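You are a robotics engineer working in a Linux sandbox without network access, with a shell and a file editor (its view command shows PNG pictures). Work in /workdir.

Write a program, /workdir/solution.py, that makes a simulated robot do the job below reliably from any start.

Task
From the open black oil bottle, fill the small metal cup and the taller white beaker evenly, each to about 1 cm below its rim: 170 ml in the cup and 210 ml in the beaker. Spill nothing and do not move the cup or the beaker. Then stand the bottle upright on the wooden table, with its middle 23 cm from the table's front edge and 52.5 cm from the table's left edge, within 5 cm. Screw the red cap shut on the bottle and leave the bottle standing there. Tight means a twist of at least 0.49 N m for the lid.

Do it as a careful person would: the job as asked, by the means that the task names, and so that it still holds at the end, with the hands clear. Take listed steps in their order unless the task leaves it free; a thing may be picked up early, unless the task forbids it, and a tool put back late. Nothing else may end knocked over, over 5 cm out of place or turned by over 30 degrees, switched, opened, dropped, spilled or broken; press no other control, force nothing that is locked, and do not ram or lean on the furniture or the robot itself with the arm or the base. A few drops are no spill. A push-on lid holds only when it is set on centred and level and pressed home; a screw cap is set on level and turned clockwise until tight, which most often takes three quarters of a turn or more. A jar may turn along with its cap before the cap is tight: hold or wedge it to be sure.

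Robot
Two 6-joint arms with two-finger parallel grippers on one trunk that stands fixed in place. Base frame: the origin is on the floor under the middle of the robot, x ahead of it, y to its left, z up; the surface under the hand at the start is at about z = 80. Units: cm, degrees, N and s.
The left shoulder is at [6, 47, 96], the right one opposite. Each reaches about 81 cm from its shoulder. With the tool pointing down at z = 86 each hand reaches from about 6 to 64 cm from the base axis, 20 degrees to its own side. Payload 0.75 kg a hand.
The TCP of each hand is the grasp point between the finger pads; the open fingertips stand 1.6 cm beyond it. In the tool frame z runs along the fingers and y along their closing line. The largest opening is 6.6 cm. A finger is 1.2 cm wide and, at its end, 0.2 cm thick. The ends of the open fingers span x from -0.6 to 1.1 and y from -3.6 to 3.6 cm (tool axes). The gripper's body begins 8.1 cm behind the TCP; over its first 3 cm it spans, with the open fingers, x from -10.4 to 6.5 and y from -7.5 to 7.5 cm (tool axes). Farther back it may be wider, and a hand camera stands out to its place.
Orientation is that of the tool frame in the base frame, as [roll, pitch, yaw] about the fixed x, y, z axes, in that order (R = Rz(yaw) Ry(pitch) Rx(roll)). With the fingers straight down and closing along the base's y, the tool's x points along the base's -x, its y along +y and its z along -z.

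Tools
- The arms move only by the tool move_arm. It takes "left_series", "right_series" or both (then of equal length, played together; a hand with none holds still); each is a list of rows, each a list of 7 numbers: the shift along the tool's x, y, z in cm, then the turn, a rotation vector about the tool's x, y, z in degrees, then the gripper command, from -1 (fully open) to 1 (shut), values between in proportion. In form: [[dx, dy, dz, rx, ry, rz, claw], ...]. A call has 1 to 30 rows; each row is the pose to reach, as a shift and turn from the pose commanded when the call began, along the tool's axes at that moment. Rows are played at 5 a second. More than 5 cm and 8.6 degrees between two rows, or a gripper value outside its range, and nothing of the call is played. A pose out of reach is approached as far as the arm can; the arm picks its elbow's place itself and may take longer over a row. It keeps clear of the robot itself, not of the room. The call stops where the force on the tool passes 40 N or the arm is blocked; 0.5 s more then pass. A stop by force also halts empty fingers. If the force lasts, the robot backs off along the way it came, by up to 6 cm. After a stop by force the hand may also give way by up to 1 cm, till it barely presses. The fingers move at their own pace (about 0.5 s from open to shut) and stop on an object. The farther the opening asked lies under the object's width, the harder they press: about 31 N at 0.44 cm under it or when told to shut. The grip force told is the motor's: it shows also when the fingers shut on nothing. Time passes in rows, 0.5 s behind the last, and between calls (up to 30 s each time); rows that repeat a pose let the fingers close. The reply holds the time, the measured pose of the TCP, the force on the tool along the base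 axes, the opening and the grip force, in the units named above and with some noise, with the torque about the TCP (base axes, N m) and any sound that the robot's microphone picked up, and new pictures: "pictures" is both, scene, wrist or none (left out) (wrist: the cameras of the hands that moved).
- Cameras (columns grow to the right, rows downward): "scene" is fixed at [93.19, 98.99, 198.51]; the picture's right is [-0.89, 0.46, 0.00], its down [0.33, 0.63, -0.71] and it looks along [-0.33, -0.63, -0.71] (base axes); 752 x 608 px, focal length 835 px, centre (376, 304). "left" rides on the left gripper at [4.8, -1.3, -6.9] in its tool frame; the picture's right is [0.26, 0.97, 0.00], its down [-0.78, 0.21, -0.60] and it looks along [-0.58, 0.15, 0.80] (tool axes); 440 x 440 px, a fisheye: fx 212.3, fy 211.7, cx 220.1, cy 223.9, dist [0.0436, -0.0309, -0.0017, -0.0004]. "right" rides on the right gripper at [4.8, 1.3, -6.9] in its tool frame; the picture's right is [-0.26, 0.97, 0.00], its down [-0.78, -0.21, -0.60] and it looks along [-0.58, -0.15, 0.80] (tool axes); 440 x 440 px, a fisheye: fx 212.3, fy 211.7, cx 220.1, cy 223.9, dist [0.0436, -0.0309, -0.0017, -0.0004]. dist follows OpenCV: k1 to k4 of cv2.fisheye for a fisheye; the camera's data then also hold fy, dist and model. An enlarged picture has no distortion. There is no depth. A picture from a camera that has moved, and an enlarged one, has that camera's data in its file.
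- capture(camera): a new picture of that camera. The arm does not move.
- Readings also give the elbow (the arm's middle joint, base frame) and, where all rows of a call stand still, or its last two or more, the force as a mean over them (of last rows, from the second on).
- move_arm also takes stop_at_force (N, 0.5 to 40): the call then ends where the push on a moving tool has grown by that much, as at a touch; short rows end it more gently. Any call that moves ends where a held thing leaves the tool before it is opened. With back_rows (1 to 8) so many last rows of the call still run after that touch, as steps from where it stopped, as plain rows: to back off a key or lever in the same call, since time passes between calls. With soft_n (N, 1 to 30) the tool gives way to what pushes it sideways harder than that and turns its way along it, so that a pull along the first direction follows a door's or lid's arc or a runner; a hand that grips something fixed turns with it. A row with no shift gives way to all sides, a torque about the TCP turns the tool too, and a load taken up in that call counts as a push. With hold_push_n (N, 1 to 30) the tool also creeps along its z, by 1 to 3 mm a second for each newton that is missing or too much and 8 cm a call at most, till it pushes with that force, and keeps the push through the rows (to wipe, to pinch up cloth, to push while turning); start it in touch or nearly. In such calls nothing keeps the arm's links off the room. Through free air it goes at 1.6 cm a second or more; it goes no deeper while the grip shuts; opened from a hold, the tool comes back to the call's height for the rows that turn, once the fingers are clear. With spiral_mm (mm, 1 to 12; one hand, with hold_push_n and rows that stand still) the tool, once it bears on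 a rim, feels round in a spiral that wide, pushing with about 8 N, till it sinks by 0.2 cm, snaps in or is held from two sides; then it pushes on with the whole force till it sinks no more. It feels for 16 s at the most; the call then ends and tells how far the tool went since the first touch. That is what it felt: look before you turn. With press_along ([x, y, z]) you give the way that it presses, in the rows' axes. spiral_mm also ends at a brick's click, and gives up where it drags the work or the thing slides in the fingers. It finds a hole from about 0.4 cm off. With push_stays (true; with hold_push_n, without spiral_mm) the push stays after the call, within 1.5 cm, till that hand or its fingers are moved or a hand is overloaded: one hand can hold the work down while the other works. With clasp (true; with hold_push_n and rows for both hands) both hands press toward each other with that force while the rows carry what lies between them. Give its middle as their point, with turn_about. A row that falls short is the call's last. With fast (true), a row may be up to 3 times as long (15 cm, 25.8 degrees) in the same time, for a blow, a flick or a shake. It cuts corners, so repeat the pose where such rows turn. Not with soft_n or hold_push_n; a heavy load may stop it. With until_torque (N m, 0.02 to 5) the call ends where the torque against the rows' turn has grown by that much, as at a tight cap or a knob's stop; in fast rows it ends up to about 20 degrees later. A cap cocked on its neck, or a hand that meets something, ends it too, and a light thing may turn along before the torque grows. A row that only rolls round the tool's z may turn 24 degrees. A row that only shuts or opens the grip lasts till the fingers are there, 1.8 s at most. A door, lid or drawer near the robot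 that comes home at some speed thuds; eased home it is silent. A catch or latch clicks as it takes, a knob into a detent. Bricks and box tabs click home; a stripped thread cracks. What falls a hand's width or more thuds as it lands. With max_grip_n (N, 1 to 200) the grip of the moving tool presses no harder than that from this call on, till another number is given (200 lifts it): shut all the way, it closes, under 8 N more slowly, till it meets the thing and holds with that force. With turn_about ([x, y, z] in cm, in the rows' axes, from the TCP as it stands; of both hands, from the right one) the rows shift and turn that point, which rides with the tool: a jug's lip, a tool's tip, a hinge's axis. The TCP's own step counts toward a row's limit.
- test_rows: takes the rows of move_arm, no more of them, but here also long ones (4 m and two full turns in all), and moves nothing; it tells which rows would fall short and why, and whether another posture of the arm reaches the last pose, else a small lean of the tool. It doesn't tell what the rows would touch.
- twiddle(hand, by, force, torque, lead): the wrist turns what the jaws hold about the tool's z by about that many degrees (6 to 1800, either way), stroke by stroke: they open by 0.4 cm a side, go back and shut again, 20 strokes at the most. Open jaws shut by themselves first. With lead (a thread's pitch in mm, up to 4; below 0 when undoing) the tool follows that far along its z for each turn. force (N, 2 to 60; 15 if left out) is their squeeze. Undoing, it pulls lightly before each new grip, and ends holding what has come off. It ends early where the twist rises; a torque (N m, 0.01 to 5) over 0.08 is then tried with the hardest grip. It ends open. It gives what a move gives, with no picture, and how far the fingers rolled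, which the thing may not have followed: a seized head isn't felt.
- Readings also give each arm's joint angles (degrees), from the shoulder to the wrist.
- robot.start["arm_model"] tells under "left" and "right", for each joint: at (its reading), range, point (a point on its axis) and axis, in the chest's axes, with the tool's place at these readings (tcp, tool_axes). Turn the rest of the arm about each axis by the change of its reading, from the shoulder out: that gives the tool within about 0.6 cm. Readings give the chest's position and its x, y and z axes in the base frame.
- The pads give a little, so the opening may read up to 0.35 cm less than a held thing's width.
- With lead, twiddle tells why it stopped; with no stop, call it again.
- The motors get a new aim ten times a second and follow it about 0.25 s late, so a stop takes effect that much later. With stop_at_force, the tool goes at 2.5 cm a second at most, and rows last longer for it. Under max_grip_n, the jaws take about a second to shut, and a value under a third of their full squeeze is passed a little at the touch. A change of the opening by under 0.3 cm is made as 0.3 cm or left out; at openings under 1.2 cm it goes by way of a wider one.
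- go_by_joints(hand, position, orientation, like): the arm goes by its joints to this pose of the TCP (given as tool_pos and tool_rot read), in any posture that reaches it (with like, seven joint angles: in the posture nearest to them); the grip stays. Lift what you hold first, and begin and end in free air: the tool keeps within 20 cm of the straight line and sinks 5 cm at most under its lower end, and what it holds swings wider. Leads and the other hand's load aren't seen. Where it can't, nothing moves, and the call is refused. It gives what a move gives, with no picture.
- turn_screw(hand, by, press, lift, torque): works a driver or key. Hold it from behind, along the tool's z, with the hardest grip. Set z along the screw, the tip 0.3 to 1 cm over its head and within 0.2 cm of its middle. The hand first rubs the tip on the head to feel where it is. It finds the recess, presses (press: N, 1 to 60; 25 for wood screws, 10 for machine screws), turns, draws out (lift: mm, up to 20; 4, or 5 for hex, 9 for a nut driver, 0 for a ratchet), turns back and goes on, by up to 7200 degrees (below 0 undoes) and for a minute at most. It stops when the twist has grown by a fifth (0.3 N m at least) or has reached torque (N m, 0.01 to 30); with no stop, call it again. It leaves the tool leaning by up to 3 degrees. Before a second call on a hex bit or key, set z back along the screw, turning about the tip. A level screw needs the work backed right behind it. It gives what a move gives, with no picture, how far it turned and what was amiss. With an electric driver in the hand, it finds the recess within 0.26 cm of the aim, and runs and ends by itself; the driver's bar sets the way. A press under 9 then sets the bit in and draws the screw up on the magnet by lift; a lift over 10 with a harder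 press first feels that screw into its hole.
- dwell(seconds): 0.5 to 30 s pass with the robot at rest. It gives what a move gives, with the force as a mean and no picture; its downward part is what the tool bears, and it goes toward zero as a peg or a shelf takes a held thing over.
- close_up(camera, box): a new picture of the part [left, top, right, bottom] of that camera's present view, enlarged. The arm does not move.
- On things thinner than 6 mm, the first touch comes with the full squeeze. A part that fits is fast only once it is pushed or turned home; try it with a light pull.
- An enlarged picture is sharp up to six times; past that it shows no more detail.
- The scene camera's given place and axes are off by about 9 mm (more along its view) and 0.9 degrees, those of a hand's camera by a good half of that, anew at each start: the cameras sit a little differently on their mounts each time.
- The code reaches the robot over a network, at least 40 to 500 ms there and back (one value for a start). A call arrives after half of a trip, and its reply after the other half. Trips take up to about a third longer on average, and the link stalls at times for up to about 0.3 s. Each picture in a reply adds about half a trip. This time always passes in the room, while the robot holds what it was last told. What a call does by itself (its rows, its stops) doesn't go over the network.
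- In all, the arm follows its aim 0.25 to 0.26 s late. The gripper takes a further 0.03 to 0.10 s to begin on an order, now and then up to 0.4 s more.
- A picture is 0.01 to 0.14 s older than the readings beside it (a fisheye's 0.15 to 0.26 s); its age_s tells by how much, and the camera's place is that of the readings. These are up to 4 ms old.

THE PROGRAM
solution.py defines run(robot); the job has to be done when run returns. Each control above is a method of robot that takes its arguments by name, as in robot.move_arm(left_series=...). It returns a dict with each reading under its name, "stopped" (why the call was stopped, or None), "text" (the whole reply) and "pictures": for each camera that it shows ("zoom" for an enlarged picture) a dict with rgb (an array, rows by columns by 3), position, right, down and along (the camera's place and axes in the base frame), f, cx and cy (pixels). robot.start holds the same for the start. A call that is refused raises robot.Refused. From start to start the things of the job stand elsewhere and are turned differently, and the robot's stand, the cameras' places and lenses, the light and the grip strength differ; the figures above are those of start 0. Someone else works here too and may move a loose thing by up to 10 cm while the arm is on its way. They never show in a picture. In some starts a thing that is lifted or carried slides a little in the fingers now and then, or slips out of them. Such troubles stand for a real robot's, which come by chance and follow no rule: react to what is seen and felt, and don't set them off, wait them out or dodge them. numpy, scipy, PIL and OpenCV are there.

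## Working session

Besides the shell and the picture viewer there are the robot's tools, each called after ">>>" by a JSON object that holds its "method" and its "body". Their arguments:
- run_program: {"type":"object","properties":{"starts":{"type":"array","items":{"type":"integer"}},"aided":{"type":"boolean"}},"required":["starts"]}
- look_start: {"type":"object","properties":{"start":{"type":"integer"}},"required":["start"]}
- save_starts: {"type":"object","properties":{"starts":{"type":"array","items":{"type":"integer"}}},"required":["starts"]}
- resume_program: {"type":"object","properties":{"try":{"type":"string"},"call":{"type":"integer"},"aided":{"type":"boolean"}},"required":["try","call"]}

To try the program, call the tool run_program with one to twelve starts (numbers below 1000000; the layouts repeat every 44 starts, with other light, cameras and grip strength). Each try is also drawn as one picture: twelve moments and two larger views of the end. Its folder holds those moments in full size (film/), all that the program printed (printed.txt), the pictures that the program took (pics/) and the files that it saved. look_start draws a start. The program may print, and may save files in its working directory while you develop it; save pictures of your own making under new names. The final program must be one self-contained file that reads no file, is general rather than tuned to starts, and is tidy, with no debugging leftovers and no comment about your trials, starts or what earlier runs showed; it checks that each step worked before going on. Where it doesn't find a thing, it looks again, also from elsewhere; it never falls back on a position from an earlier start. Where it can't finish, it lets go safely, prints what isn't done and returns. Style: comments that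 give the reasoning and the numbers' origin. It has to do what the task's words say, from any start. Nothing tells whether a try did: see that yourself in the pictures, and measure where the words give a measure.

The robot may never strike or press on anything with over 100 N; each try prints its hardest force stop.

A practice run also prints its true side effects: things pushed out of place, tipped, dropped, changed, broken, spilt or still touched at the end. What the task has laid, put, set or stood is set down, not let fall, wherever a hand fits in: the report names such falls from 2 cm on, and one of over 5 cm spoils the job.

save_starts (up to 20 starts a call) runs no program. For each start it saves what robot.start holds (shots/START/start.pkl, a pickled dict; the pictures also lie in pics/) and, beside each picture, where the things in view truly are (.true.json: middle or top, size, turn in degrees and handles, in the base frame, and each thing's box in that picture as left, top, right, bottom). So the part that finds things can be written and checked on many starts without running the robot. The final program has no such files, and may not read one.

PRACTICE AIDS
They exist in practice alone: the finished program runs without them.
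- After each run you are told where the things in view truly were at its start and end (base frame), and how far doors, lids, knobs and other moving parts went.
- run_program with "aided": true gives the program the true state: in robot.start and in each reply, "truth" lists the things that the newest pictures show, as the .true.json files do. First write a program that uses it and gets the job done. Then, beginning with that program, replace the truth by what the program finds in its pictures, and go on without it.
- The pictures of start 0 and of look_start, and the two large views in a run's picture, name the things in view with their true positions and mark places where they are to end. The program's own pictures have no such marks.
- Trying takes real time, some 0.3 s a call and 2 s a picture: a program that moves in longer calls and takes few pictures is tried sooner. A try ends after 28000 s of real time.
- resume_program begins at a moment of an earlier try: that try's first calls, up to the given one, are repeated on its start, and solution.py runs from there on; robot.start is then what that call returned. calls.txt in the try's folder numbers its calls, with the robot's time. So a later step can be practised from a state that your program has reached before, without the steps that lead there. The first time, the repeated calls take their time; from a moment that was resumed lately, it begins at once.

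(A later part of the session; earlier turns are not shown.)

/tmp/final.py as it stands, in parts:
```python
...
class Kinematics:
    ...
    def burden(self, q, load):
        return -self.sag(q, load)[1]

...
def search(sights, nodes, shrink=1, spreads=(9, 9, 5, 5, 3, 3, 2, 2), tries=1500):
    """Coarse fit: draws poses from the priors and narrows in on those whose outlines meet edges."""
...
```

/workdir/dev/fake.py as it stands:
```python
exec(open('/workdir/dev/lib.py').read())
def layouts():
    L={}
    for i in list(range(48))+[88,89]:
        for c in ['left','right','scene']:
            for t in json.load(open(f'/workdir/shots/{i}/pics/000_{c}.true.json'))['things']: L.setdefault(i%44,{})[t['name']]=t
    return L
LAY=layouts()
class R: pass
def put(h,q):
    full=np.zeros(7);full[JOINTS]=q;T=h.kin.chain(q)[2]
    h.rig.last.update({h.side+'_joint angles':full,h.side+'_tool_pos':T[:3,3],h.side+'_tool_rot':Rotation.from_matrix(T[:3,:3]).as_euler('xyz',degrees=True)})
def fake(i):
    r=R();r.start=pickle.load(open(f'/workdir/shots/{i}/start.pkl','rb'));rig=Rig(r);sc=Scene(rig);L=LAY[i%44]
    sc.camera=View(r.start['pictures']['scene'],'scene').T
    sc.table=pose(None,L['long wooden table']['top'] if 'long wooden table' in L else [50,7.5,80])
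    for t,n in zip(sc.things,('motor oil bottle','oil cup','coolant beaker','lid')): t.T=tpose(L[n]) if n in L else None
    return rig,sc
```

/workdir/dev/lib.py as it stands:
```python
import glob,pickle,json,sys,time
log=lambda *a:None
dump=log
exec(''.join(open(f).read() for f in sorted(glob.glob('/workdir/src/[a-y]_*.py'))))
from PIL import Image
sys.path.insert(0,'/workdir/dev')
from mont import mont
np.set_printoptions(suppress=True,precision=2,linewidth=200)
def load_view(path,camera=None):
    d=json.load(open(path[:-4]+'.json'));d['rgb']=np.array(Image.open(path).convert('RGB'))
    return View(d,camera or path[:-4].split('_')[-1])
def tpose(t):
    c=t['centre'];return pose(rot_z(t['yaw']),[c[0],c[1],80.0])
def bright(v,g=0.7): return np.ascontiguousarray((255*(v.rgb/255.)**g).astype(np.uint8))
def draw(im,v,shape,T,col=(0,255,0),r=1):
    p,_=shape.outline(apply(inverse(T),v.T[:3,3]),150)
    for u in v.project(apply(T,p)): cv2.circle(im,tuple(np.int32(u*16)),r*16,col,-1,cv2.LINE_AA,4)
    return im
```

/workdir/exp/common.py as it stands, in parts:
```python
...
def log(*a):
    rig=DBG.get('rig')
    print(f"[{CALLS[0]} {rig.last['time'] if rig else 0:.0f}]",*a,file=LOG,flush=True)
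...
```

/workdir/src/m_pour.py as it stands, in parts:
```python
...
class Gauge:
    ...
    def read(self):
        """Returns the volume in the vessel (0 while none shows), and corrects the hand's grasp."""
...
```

```bash
cd /workdir; for d in runs/039_*; do echo == $d; grep -h "TEXT\|SETB\|TRUTH\|spiral\|rise\|at last\|stroke" $d/log.txt | cut -c1-190; grep -h "^\[[0-9 ]*\] [0-9]*:" $d/log.txt | tail -2 | sed 's/([^)]*)//g' | cut -c1-150; done
```

```text
== runs/039_start537
[226 263]    TRUTH moved bottle [25.9, 1.0, 91.3] [26.7, 0.6, 91.1] 88.0 0 [array([ 27.,  -8., 100.]), array([ 39.,  49., 117.])]
[272 336] stroke 13 55.0489860022403
[291 364] sunk at last 2.12 l tcp [ 41.56   2.74 103.16] op 3.81 33.0 [42.4, 2.5, 101.9] -155.0 2 True 
[328 453]    TRUTH moved lid [42.3, 2.9, 101.7] [43.0, 2.3, 101.5] -64.0 0 [array([43.,  1., 93.]), array([ 39.,  49., 117.])]
[315 425] 195:0.03 210:0.03 225:-0.09 240:0.10 255:0.42 270:0.68 l tcp [ 42.15   3.05 102.52] op 3.78 32.7 [42.6, 2.7, 101.7] -57.0 0 True 
[320 438] 285:0.72 300:0.85 l tcp [ 42.05   2.93 102.65] op 3.81 32.2 [42.4, 3.0, 101.7] -65.0 2 True 
== runs/039_start544
[236 393] stroke 11 54.97285699028282
[252 423] spiral 1.0
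[257 433] sunk at last 2.08 l tcp [ 42.62  11.81 103.12] op 3.84 32.8 [43.4, 12.6, 101.9] -133.0 0 True 
[297 538]    TRUTH moved lid [43.0, 13.3, 101.7] [43.1, 12.6, 101.6] -36.0 0 [array([42., 11., 93.]), array([ 39.,  49., 117.])]
[281 496] 165:0.07 180:0.05 195:0.02 210:-0.10 225:0.14 l tcp [ 42.48  11.72 102.62] op 3.78 32.9 [43.3, 12.8, 101.6] 4.0 0 True 
[289 520] 240:0.06 255:0.34 270:0.70 285:0.37 300:0.52 l tcp [ 42.1   11.13 102.62] op 3.48 30.5 [43.3, 13.2, 101.7] -37.0 2 True 
== runs/039_start549
[72 131]    TEXT move_arm stopped in row 4 (right hand): the force on the tool passed its limit at 40 N (the readings are from after the stop); the commanded pose is now the measured one []
[75 134]    TEXT move_arm stopped in row 4 (right hand): the force on the tool passed its limit at 40 N (the readings are from after the stop); the commanded pose is now the measured one []
[76 135] SETBACK fill the right arm stopped: stopped in row 4 (right hand): the force on the tool passed its limit at 40 N (the readings are from after the stop); the commanded pose is now t
[78 138]    TEXT move_arm stopped in row 4 (right hand): the force on the tool passed its limit at 40 N (the readings are from after the stop); the commanded pose is now the measured one []
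[79 139] SETBACK fill the right arm stopped: stopped in row 4 (right hand): the force on the tool passed its limit at 40 N (the readings are from after the stop); the commanded pose is now t
[81 141]    TEXT move_arm stopped in row 4 (right hand): the force on the tool passed its limit at 40 N (the readings are from after the stop); the commanded pose is now the measured one []
[82 142] SETBACK fill the right arm stopped: stopped in row 4 (right hand): the force on the tool passed its limit at 40 N (the readings are from after the stop); the commanded pose is now t
[253 389] stroke 13 54.89364628440558
[273 421] sunk at last 2.07 l tcp [ 41.48  11.46 102.99] op 3.78 28.6 [42.8, 12.6, 101.8] 178.0 0 True 
[310 520]    TRUTH moved lid [42.5, 13.0, 101.7] [42.8, 12.4, 101.5] -93.0 0 [array([42., 11., 95.]), array([ 39.,  48., 117.])]
[298 491] 195:0.03 210:-0.11 225:-0.02 240:-0.02 255:0.23 270:0.80 l tcp [ 42.03  11.49 102.41] op 3.78 30.5 [42.9, 12.6, 101.6] -89.0 0 True 
[303 506] 285:0.75 300:0.54 l tcp [ 41.67  11.41 102.56] op 3.78 28.8 [42.4, 13.0, 101.6] -93.0 1 True 
== runs/039_start550
[273 353] stroke 11 54.91384323379907
[293 382] sunk at last 2.07 l tcp [ 43.55  11.99 103.38] op 3.76 32.0 [43.2, 13.0, 101.9] -171.0 1 True 
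[316 439] 165:-0.04 180:0.07 195:0.11 210:0.13 225:0.21 l tcp [ 43.38  11.96 102.87] op 3.76 31.9 [43.1, 13.0, 101.6] -36.0 1 True 
[325 462] 240:0.09 255:0.09 270:0.56 285:0.81 300:0.65 l tcp [ 43.2   11.66 102.78] op 3.73 29.1 [43.2, 13.1, 101.6] -97.0 1 True 
== runs/039_start551
[165 186]    TRUTH moved bottle [32.6, -6.0, 91.5] [33.0, -4.9, 91.2] -81.0 2 [array([32., -7., 98.]), array([ 38.,  50., 117.])]
[277 342] stroke 12 54.93476782030663
[300 378] spiral 2.0
[305 388] sunk at last 2.16 l tcp [ 41.5    8.19 103.02] op 3.78 27.7 [42.8, 7.9, 101.9] 168.0 1 True 
[329 447] 179:-0.13 192:0.04 206:-0.11 220:-0.15 234:0.10 248:-0.10 l tcp [ 41.98   8.1  102.39] op 3.84 29.2 [42.9, 8.0, 101.6] -78.0 0 True 
[337 466] 261:0.48 275:0.58 289:0.88 l tcp [ 41.86   8.33 102.4 ] op 3.79 27.2 [42.9, 8.2, 101.6] -103.0 1 True 
== runs/039_start552
[215 322] stroke 10 45.03264079653266
[235 358] sunk at last 2.07 l tcp [ 48.81  12.15 103.02] op 3.78 32.1 [48.4, 12.0, 101.9] 159.0 0 True 
[265 436] 216:0.11 230:0.14 243:0.20 256:0.59 270:0.93 l tcp [ 49.47  12.37 102.36] op 3.81 33.1 [48.4, 12.1, 101.6] -109.0 1 True 
[271 450] 284:0.89 l tcp [ 49.1   12.16 102.53] op 3.78 30.2 [48.4, 12.2, 101.6] -111.0 1 True 
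== runs/039_start554
[265 345] stroke 12 54.91454695171507
[287 379] sunk at last 2.06 l tcp [ 44.91   8.72 103.08] op 3.78 32.0 [43.4, 7.2, 101.8] 167.0 0 True 
[311 440] 179:0.02 192:-0.12 206:0.04 220:0.18 234:0.16 248:0.30 l tcp [ 45.31   8.77 102.5 ] op 3.82 33.1 [43.3, 7.2, 101.6] -79.0 0 True 
[317 455] 261:0.51 275:0.49 289:0.85 l tcp [ 45.44   8.84 102.4 ] op 3.78 31.0 [43.7, 7.1, 101.6] -103.0 1 True 
== runs/039_start557
[237 380] stroke 10 44.97686315716936
[257 417] sunk at last 2.10 l tcp [ 43.03  -1.09 102.91] op 3.81 27.2 [43.2, -2.3, 101.9] -144.0 0 True 
[284 485] 148:-0.08 162:0.09 176:0.03 189:0.15 202:-0.14 l tcp [ 43.51  -1.02 102.47] op 3.84 28.0 [43.1, -2.2, 101.7] 15.0 1 True 
[293 509] 216:-0.01 230:0.14 243:0.08 256:0.41 270:1.06 l tcp [ 43.88  -1.01 102.41] op 3.78 28.0 [43.4, -2.3, 101.6] -50.0 1 True 
== runs/039_start559
[202 339]    TRUTH moved bottle [48.3, 6.6, 91.4] [48.5, 7.5, 91.1] 89.0 0 [array([48.,  6., 94.]), array([ 44.,  49., 120.])]
[204 343] stroke 13 55.02366438884377
[209 350] SETBACK close_bottle the left hand doesn't see the bottle's mouth
[209 350] stroke 13 56.806529505450754
[227 381] sunk at last 2.16 l tcp [ 47.86   6.5  103.24] op 3.76 32.8 [48.1, 7.5, 101.9] -168.0 1 True 
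[264 481]    TRUTH moved lid [48.0, 7.9, 101.7] [48.4, 7.0, 101.5] -78.0 0 [array([47.,  7., 94.]), array([ 40.,  49., 117.])]
[252 450] 195:-0.06 210:-0.02 225:-0.09 240:0.02 255:0.27 270:0.70 l tcp [ 48.48   6.86 102.34] op 3.78 32.8 [48.4, 7.5, 101.6] -76.0 1 True 
[257 465] 285:0.82 300:0.62 l tcp [ 48.12   6.68 102.65] op 3.74 30.2 [47.8, 8.1, 101.7] -79.0 3 True 
== runs/039_start561
[227 293] stroke 13 54.86194744262113
[245 320] sunk at last 2.07 l tcp [ 42.07   8.4  103.1 ] op 3.82 33.0 [42.8, 8.0, 101.9] 179.0 0 True 
[269 384] 195:-0.01 210:0.06 225:0.07 240:0.03 255:0.38 270:0.68 l tcp [ 42.53   8.43 102.58] op 3.82 33.4 [43.0, 7.9, 101.6] -86.0 0 True 
[276 402] 285:0.85 300:0.44 315:0.91 l tcp [ 42.46   8.58 102.41] op 3.8 33.3 [43.0, 8.2, 101.6] -95.0 1 True 
== runs/039_start562
[267 310] stroke 9 44.90577131591576
[287 338] sunk at last 2.06 l tcp [ 42.18   3.59 102.97] op 3.79 32.1 [43.2, 2.9, 101.9] 152.0 0 True 
[312 399] 195:-0.01 210:-0.15 225:-0.10 240:0.11 l tcp [ 42.45   3.48 102.38] op 3.78 31.8 [43.1, 3.0, 101.6] -90.0 0 True 
[318 414] 255:0.55 270:0.56 285:0.50 l tcp [ 42.67   3.54 102.33] op 3.79 31.4 [43.4, 3.1, 101.6] -121.0 1 True 
== runs/039_start563
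[71 139]    TEXT go_by_joints stopped (right hand): the force on the tool passed its limit at 40 N (the readings are from after the stop); the commanded pose is now the measured one []
[71 139] SETBACK fill the right arm stopped: stopped (right hand): the force on the tool passed its limit at 40 N (the readings are from after the stop); the commanded pose is now the measur
[240 404] stroke 10 55.00638399703311
[259 438] sunk at last 1.97 l tcp [ 43.59   7.31 102.82] op 3.84 32.6 [43.3, 7.9, 101.9] -144.0 0 True 
[292 523] 216:0.10 230:0.09 243:0.02 256:0.23 270:0.58 l tcp [ 43.51   7.35 102.29] op 3.77 31.4 [43.3, 7.9, 101.6] -43.0 0 True 
[297 536] 284:0.61 297:0.71 l tcp [ 43.75   7.25 102.21] op 3.78 30.8 [43.5, 7.8, 101.6] -49.0 1 True 
```

```bash
cd /workdir && for s in 562 544 554; do grep -h "regrip\|at last" runs/039_start$s/log.txt | cut -c1-140; grep -h "^\[[0-9 ]*\] [0-9]*:" runs/039_start$s/log.txt | cut -c1-300; done; echo; sed -n '/handover/,/pours/p' runs/039_start549/log.txt | cut -c1-200 | head -40; grep -v miss runs/039_start549/moves.txt | awk '$1>=66 && $1<=90' | cut -c1-200
```

```text
[266 309] regrip r tcp [42.08  2.18 93.13] op 5.7 31.9 [43.2, 2.9, 91.2] 75.0 0 False 
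[287 338] sunk at last 2.06 l tcp [ 42.18   3.59 102.97] op 3.79 32.1 [43.2, 2.9, 101.9] 152.0 0 True 
[291 349] 15:-0.01(0.01/0.0/3.79) 30:-0.21(0.14/-0.28/3.79) 45:0.26(-0.13/0.38/3.79) 60:0.24(-0.14/0.33/3.79) l tcp [ 42.58   3.58 102.86] op 3.79 31.6 [43.1, 2.9, 101.8] 92.0 0 True 
[298 365] 75:-0.01(0.03/0.0/3.79) 90:0.14(-0.05/0.22/3.79) 105:0.23(-0.17/0.3/3.79) 120:0.15(-0.02/0.31/3.81) l tcp [ 42.5    3.48 102.52] op 3.81 32.0 [43.1, 3.0, 101.7] 32.0 0 True 
[305 382] 135:0.03(0.04/0.13/3.84) 150:-0.07(0.05/-0.07/3.84) 165:0.20(-0.13/0.29/3.84) 180:0.22(-0.11/0.34/3.84) l tcp [ 42.47   3.55 102.38] op 3.84 31.9 [43.1, 3.0, 101.7] -28.0 0 True 
[312 399] 195:-0.01(-0.08/-0.06/3.78) 210:-0.15(0.06/-0.18/3.78) 225:-0.10(-0.05/-0.21/3.78) 240:0.11(-0.07/0.21/3.78) l tcp [ 42.45   3.48 102.38] op 3.78 31.8 [43.1, 3.0, 101.6] -90.0 0 True 
[318 414] 255:0.55(-0.43/0.73/3.78) 270:0.56(-0.61/0.56/3.77) 285:0.50(-0.6/0.45/3.79) l tcp [ 42.67   3.54 102.33] op 3.79 31.4 [43.4, 3.1, 101.6] -121.0 1 True 
[235 392] regrip r tcp [42.34 10.75 93.04] op 5.7 32.8 [43.1, 12.9, 91.2] -96.0 1 False 
[257 433] sunk at last 2.08 l tcp [ 42.62  11.81 103.12] op 3.84 32.8 [43.4, 12.6, 101.9] -133.0 0 True 
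[262 446] 15:-0.05(-0.1/-0.04/3.84) 30:-0.08(-0.07/-0.1/3.84) 45:0.07(-0.1/0.14/3.84) 60:0.03(-0.12/0.05/3.84) 75:-0.15(-0.03/-0.22/3.84) l tcp [ 42.79  11.8  103.04] op 3.84 32.9 [43.4, 12.6, 101.8] 152.0 1 True 
[273 474] 90:-0.03(0.0/0.05/3.77) 105:0.01(0.03/0.15/3.77) 120:0.04(0.03/0.22/3.77) 135:0.01(-0.01/0.09/3.77) 150:0.04(0.0/0.15/3.77) l tcp [ 42.44  11.52 102.64] op 3.77 32.8 [43.3, 12.8, 101.7] 78.0 0 True 
[281 496] 165:0.07(-0.1/0.11/3.79) 180:0.05(-0.05/0.14/3.78) 195:0.02(-0.03/0.09/3.78) 210:-0.10(0.0/-0.14/3.78) 225:0.14(-0.06/0.26/3.78) l tcp [ 42.48  11.72 102.62] op 3.78 32.9 [43.3, 12.8, 101.6] 4.0 0 True 
[289 520] 240:0.06(-0.05/0.13/3.75) 255:0.34(-0.23/0.5/3.76) 270:0.70(-0.48/0.98/3.75) 285:0.37(-0.24/0.55/3.64) 300:0.52(-0.29/0.81/3.48) l tcp [ 42.1   11.13 102.62] op 3.48 30.5 [43.3, 13.2, 101.7] -37.0 2 True 
[264 344] regrip r tcp [44.99  8.09 93.79] op 5.71 32.7 [43.4, 7.2, 91.2] -98.0 0 False 
[287 379] sunk at last 2.06 l tcp [ 44.91   8.72 103.08] op 3.78 32.0 [43.4, 7.2, 101.8] 167.0 0 True 
[293 394] 14:-0.01(0.0/0.06/3.78) 28:-0.05(0.01/-0.05/3.78) 41:0.08(-0.02/0.14/3.78) 55:0.22(-0.15/0.3/3.78) 69:0.18(-0.1/0.28/3.78) 82:-0.10(-0.02/-0.16/3.78) l tcp [ 45.33   8.81 102.99] op 3.78 32.0 [43.3, 7.2, 101.8] 85.0 0 True 
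[302 417] 96:0.03(-0.04/0.03/3.81) 110:0.04(0.02/0.12/3.81) 124:0.12(-0.07/0.19/3.81) 138:-0.07(-0.07/-0.19/3.81) 151:0.18(-0.12/0.28/3.81) 165:0.16(-0.08/0.28/3.81) l tcp [ 45.35   8.76 102.59] op 3.81 33.1 [43.3, 7.2, 101.7] 3.0 0 True 
[311 440] 179:0.02(0.0/0.08/3.82) 192:-0.12(0.1/-0.11/3.82) 206:0.04(-0.04/0.06/3.82) 220:0.18(-0.13/0.27/3.82) 234:0.16(-0.07/0.28/3.82) 248:0.30(-0.2/0.44/3.82) l tcp [ 45.31   8.77 102.5 ] op 3.82 33.1 [43.3, 7.2, 101.6] -79.0 0 True 
[317 455] 261:0.51(-0.41/0.65/3.84) 275:0.49(-0.45/0.56/3.79) 289:0.85(-0.65/1.09/3.78) l tcp [ 45.44   8.84 102.4 ] op 3.78 31.0 [43.7, 7.1, 101.6] -103.0 1 True 

[16 2] handover 1.46 left (10.0, 11.0) [45.29228657 -0.74719042] 110.16450214767636
[16 2] travel right 0 27 [ -5. -14.  86.   0.  88.   0.]
[19 25] travel left 0 32 [ 47.  20. 130.  13. -51.  -6.]
[29 40] sight bottle 0.89 1.0 [-0.18 -0.28] 3.3
[34 52] at l tcp [49.51  4.74 91.45] op 6.6 0.0 [51.0, 5.4, 91.1] -38.0 0 False 
[35 54] shut l tcp [49.46  4.69 91.46] op 5.72 30.0 [50.9, 5.3, 91.1] -38.0 0 False 
[36 56] lifted l tcp [49.38  4.52 93.17] op 5.72 30.4 [50.9, 5.2, 92.8] -38.0 0 True 
[37 61] carried l tcp [44.9   0.14 93.43] op 5.72 29.9 [46.0, 0.5, 93.1] -67.0 0 True 
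[39 61] track 0.90 0.79 [-0.1  0.1 -0.1  0.2]
[47 77] down 1.14 l tcp [44.99  0.03 91.44] op 5.72 30.2 [46.0, 0.4, 91.2] -67.0 0 True 
[52 87] travel left 0 30 [ -5. -14.  86.   0.  88.   0.]
[57 97] holds {(10.0, 11.0): 1.0, (0.0, 12.5): 0.95, (20.0, 12.5): 1.0} [(0.6, (20.0, 12.5)), (0.53, (20.0, 12.5))]
[57 97] travel right 0 25 [  21.   47.   64.   72.   82. -110.]
[64 113] sight bottle 0.87 0.9 [ 0.11 -0.06] 0.7
[69 126] at r tcp [45.71 -1.6  93.19] op 6.6 0.0 [46.1, 0.4, 91.1] -67.0 0 False 
[70 127] shut r tcp [45.68 -1.58 93.2 ] op 5.74 29.7 [46.3, 0.5, 91.2] -67.0 1 False 
[72 131]    TEXT move_arm stopped in row 4 (right hand): the force on the tool passed its limit at 40 N (the readings are from after the stop); the commanded pose is now the measured one []
[73 132] lifted r tcp [45.65 -1.78 93.3 ] op 5.74 29.5 [46.2, 0.2, 91.3] -68.0 2 True 
[74 132] pours cup [(1.28, 0.0, -1, 1.0, 2.5, 0.0), (1.23, 352.5, -1, 1.0, 2.8, 0.0), (1.22, 7.5, -1, 1.0, 2.5, 0.0), (1.22, 97.5, 1, 1.0, 2.5, 0.0)]
66 r 4 q [  23.4   47.5   64.8   71.6   80.  -109.9] cmd-q [ 0.1 -1.5 -0.6  0.1  0.4  0.3] F [12.1, 5.8, -1.1] M [-0.15, -0.18, -0.23] op 6.6 
68 r 17 q [  32.1   51.1   59.6   73.5   73.  -105.5] cmd-q [ 0.1 -1.7 -0.8  0.3  0.1  0.3] F [7.1, 4.5, -3.1] M [0.08, 0.07, 0.16] op 6.6 
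69 r 4 q [  32.1   51.1   59.1   73.5   73.  -105.4] cmd-q [ 0.2 -1.7 -0.5  0.3  0.   0.2] F [14.7, 9.1, -2.2] M [0.09, 0.16, 0.19] op 6.6 
70 r 4 q [  32.2   51.    59.3   73.5   72.8 -105.5] cmd-q [ 0.1 -1.6 -0.7  0.3  0.2  0.2] F [8.2, 4.4, -0.1] M [0.18, 0.18, 0.1] op 5.74 
71 r 7 q [  32.3   50.7   58.3   72.6   73.5 -103.3] cmd-q [-0.1 -3.3 -0.2  1.2  0.1 -0.2] F [15.6, 9.2, -8.2] M [0.01, 0.08, 0.23] op 5.74 
72 r 6 q [  32.1   50.6   59.4   72.7   72.9 -104.1] cmd-q [ 0.1 -3.5 -1.2  1.1  0.6  0.5] F [-8.3, -4.5, -1.7] M [0.15, -0.1, -0.34] op 5.74 STOP
75 r 11 q [  30.9   50.2   60.3   72.5   74.5 -103.6] cmd-q [ -6.8 -16.5   6.4  -1.3   6.9   3.4] F [-12.9, -11.2, -0.7] M [0.04, 0.12, 0.24] op 5.74 STOP
78 r 10 q [  29.8   49.7   61.1   71.7   76.2 -103. ] cmd-q [ -6.2 -16.1   5.8  -0.7   5.9   3. ] F [-16.7, -10.9, -0.2] M [0.1, 0.17, 0.2] op 5.74 STOP
81 r 11 q [  28.6   48.6   62.7   70.8   77.7 -102.1] cmd-q [ -6.5 -17.4   5.4  -0.4   6.1   2.9] F [-19.4, -11.3, -2.2] M [0.15, 0.17, 0.17] op 5.74 STOP
84 r 11 q [ 21.7  33.2  68.9  69.1  84.  -99. ] cmd-q [ 0.1 -2.1 -0.7  1.   0.3  0.2] F [14.3, 4.8, -3.1] M [0.08, 0.18, 0.22] op 5.74 
86 r 10 q [ 12.4  34.6  66.8  70.6  75.6 -96.5] cmd-q [ 0.1 -2.6 -0.3  1.3  0.2 -0.1] F [8.5, 2.3, -6.1] M [-0.24, -0.15, -0.18] op 5.74 
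89 r 23 q [ 12.8  40.6  79.7  75.7  85.8 -73.6] cmd-q [-0.  -2.2 -0.7  1.   0.4  0.9] F [3.1, 0.7, -7.8] M [0.02, -0.19, 0.32] op 5.74 
```

```bash
cd /workdir && sed -n '/handover/,/pours/p' runs/039_start563/log.txt | cut -c1-200 | head -40; grep -v miss runs/039_start563/moves.txt | awk '$1>=62 && $1<=80' | cut -c1-200; echo; sed -n '/stand /,/at last/p' runs/039_start559/log.txt | cut -c1-200
```

```text
[15 3] handover 1.78 left (10.0, 11.0) [38.77489103  7.61259262] 89.59952176997018
[15 3] travel right 0 37 [-30. -14.  86.   0.  88.  -0.]
[18 28] travel left 0 39 [  9.  13. 145. -69. -71.  21.]
[30 47] sight bottle 0.9 1.0 [-0.01 -0.1 ] 0.2
[33 57] at l tcp [38.49 13.44 91.51] op 6.59 0.1 [38.6, 13.4, 91.1] -71.0 0 False 
[34 59] shut l tcp [38.52 13.44 91.57] op 5.71 33.0 [38.6, 13.4, 91.2] -71.0 0 False 
[35 61] lifted l tcp [38.19 13.37 93.11] op 5.71 32.8 [38.2, 13.3, 92.7] -72.0 0 True 
[36 64] carried l tcp [38.73  8.45 93.9 ] op 5.71 33.3 [38.5, 8.4, 93.5] -90.0 1 True 
[38 64] track 0.79 0.72 [-0.2  0.1  0.   0.2]
[44 77] down 1.06 l tcp [38.91  8.29 91.54] op 5.71 33.1 [38.7, 8.2, 91.1] -90.0 0 True 
[49 86] travel left 0 33 [ -5. -14.  86.   0.  88.   0.]
[54 99] holds {(10.0, 11.0): 1.0, (0.0, 12.5): 1.0, (20.0, 12.5): 1.0} [(0.84, (20.0, 12.5)), (0.82, (20.0, 12.5))]
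[54 99] travel right 0 28 [  38.   25.  105.  100.   48. -127.]
[63 119] sight bottle 0.84 0.96 [ 0.01 -0.07] 0.2
[66 129] at r tcp [38.92  6.52 93.17] op 6.59 0.1 [38.7, 8.2, 91.1] -90.0 0 False 
[67 131] shut r tcp [38.89  6.52 93.19] op 5.73 32.5 [38.8, 8.2, 91.2] -90.0 0 False 
[68 133] lifted r tcp [38.74  6.67 94.61] op 5.73 33.2 [38.6, 8.3, 92.6] -89.0 1 True 
[69 133] pours cup [(1.24, 270.0, -1, 0.93, 2.5, 0.0), (1.23, 262.5, -1, 0.73, 2.5, 0.0), (1.23, 255.0, -1, 0.73, 2.5, 0.0), (1.01, 195.0, 1, 0.67, 2.5, 0.05)]
64 r 8 q [  40.3   28.1  101.2   98.6   47.3 -124. ] cmd-q [-0.1 -1.2 -0.5  0.1  0.4 -0.1] F [0.8, 2.5, -2.5] M [-0.12, -0.06, -0.3] op 6.59 
66 r 17 q [  47.8   38.1   84.2   96.5   40.4 -115.5] cmd-q [ 0.  -1.6 -0.2  0.6  0.2 -0.5] F [2.2, 0.4, -2.6] M [0.19, 0.1, 0.16] op 6.59 
67 r 4 q [  47.8   38.    84.3   96.5   40.4 -115.6] cmd-q [ 0.  -1.5 -0.3  0.6  0.2 -0.4] F [3.5, 4.0, -0.1] M [0.29, 0.02, 0.01] op 5.73 
68 r 9 q [  48.    36.6   83.5   93.2   39.9 -111.7] cmd-q [-0.2 -2.7 -0.3  1.1  0.5 -0.2] F [5.0, 8.1, -7.3] M [-0.29, -0.25, -0.32] op 5.73 
70 r 9 q [  53.8   31.    84.    97.9   17.  -105.9] cmd-q [ 0.  -2.4 -0.8 -0.7  0.3  0.9] F [2.9, 4.7, -5.3] M [-0.17, -0.15, -0.18] op 5.73 
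74 r 15 q [ 63.4  20.9  90.2  98.5 -48.1 -77.5] cmd-q [-0.1 -2.  -0.8 -0.8 -0.3 -0.2] F [-0.9, -3.9, -5.9] M [0.09, 0.1, 0.34] op 5.73 
76 r 6 q [ 63.7  18.7  92.7  99.4 -57.9 -73.8] cmd-q [-0.  -2.  -0.5 -1.1 -0.2  0. ] F [1.5, 9.3, -4.6] M [-0.03, 0.13, -0.43] op 5.73 
79 r 26 q [ 64.5  31.6  96.9  72.3 -49.5  -2.3] cmd-q [-0.1 -2.3 -0.5 -0.4 -0.3  0.6] F [4.0, 8.4, -7.7] M [-0.27, -0.08, 0.02] op 5.73 

[188 314] stand [0. 0. 0.] -90.00000000000001
[192 318] track 0.83 0.59 [ 1.1 -0.3 -1.  -5.5]
[200 337] down 1.32 r tcp [47.63  6.46 93.73] op 5.6 29.5 [48.3, 6.6, 91.4] 89.0 4 True 
[202 339]    TRUTH moved bottle [48.3, 6.6, 91.4] [48.5, 7.5, 91.1] 89.0 0 [array([48.,  6., 94.]), array([ 44.,  49., 120.])]
[203 341] regrip r tcp [47.6   6.47 93.72] op 5.64 33.0 [48.3, 7.5, 91.2] 89.0 1 False 
[204 343] saved stood 204
[204 343] stroke 13 55.02366438884377
[204 343] travel left 0 23 [ 50.  25.  61. -22.  67.  41.]
[209 350] mouth 0.38 0.95 [ 0.95  0.16 -0.1 ] cap 1.00 0.68 [-0.   0.  -0.1 -1.8]
[209 350] SETBACK close_bottle the left hand doesn't see the bottle's mouth
[209 350] stroke 13 56.806529505450754
[209 350] travel left 0 1 [ 50.  26.  58. -20.  70.  39.]
[214 354] mouth 0.82 0.74 [0.21 0.21 0.51] cap 1.00 0.69 [-0.   0.  -0.1 -2.3]
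[220 368] close [ 0.03 -0.02  0.06] l tcp [ 47.79   6.61 105.45] op 3.76 32.8 [48.0, 7.6, 104.1] -167.0 1 True 
[227 381] sunk 2.16 [ 0.11 -0.13] l tcp [ 47.86   6.5  103.24] op 3.76 32.8 [48.1, 7.5, 101.9] -168.0 1 True 
[227 381] sunk at last 2.16 l tcp [ 47.86   6.5  103.24] op 3.76 32.8 [48.1, 7.5, 101.9] -168.0 1 True 
```

```bash
cd /workdir && cat > dev/t_lift.py <<'EOF'
exec(open('/workdir/dev/fake.py').read())
import re
rig,sc=fake(0)
rows=[]
for d in sorted(glob.glob('/workdir/runs/03[3-9]_start*')+glob.glob('/workdir/runs/04*_start*')):
    try: L=open(d+'/log.txt').read().split('\n'); M=open(d+'/moves.txt').read().split('\n')
    except: continue
    for i,l in enumerate(L):
        m=re.match(r'\[(\d+) \d+\] shut (.) tcp \[(.*?)\] op ([\d.]+)',l)
        if m and not 3.7<float(m[4])<4:
            n=int(m[1]); lift=[x for x in L[i:i+4] if 'lifted' in x]
            if not lift: continue
            n2=int(lift[0][1:].split()[0]); z0=float(m[3].split()[2]); z1=float(re.search(r'tcp \[(.*?)\]',lift[0])[1].split()[2])
            mv=[x for x in M if x and x[0].isdigit() and n<int(x.split()[0])<=n2]
            q=np.array(re.search(r'q \[(.*?)\]',mv[0])[1].split(),float); h=rig.left if m[2]=='l' else rig.right
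            rows.append((h.kin.burden(q,0.6),d[-12:],m[2],q[2],z1-z0,len(mv),sum('STOP' in x for x in mv)))
for r in sorted(rows)[-28:]: print('%.2f %s %s elbow %.0f rose %.1f moves %d stops %d'%r)
EOF
python3 dev/t_lift.py
```

```text
2.13 037_start538 r elbow 87 rose 1.3 moves 1 stops 0
2.14 037_start543 r elbow 89 rose 1.6 moves 1 stops 0
2.15 039_start550 r elbow 87 rose 1.7 moves 1 stops 0
2.17 /034_start27 r elbow 97 rose 1.6 moves 1 stops 0
2.18 039_start563 r elbow 84 rose 1.4 moves 1 stops 0
2.18 039_start562 r elbow 70 rose 1.8 moves 1 stops 0
2.18 037_start534 r elbow 83 rose 1.5 moves 1 stops 0
2.19 036_start477 r elbow 96 rose 2.4 moves 2 stops 0
2.19 /034_start27 r elbow 96 rose 1.3 moves 1 stops 0
2.20 037_start536 r elbow 85 rose 2.3 moves 2 stops 0
2.20 039_start554 r elbow 83 rose 1.5 moves 1 stops 0
2.20 037_start542 r elbow 94 rose 2.2 moves 2 stops 0
2.20 036_start441 r elbow 85 rose 1.8 moves 1 stops 0
2.23 s/033_start2 r elbow 81 rose 1.9 moves 1 stops 0
2.23 036_start441 l elbow 53 rose 2.2 moves 1 stops 0
2.24 039_start544 r elbow 58 rose 1.9 moves 1 stops 0
2.24 039_start544 r elbow 65 rose 1.6 moves 1 stops 0
2.25 037_start544 r elbow 64 rose 1.5 moves 1 stops 0
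2.26 037_start533 l elbow 86 rose 0.9 moves 1 stops 0
2.27 039_start549 r elbow 58 rose 0.1 moves 2 stops 1
2.27 s/033_start4 l elbow 87 rose 1.3 moves 1 stops 0
2.28 037_start543 r elbow 66 rose 1.2 moves 1 stops 0
2.30 036_start477 r elbow 85 rose 0.9 moves 1 stops 0
2.34 035_start483 l elbow 63 rose 0.5 moves 1 stops 0
2.35 s/033_start2 l elbow 61 rose 0.2 moves 1 stops 0
2.40 /035_start20 l elbow 58 rose 0.6 moves 1 stops 0
2.41 /034_start20 l elbow 57 rose 0.8 moves 1 stops 0
2.45 /034_start27 l elbow 49 rose 0.4 moves 1 stops 0
```

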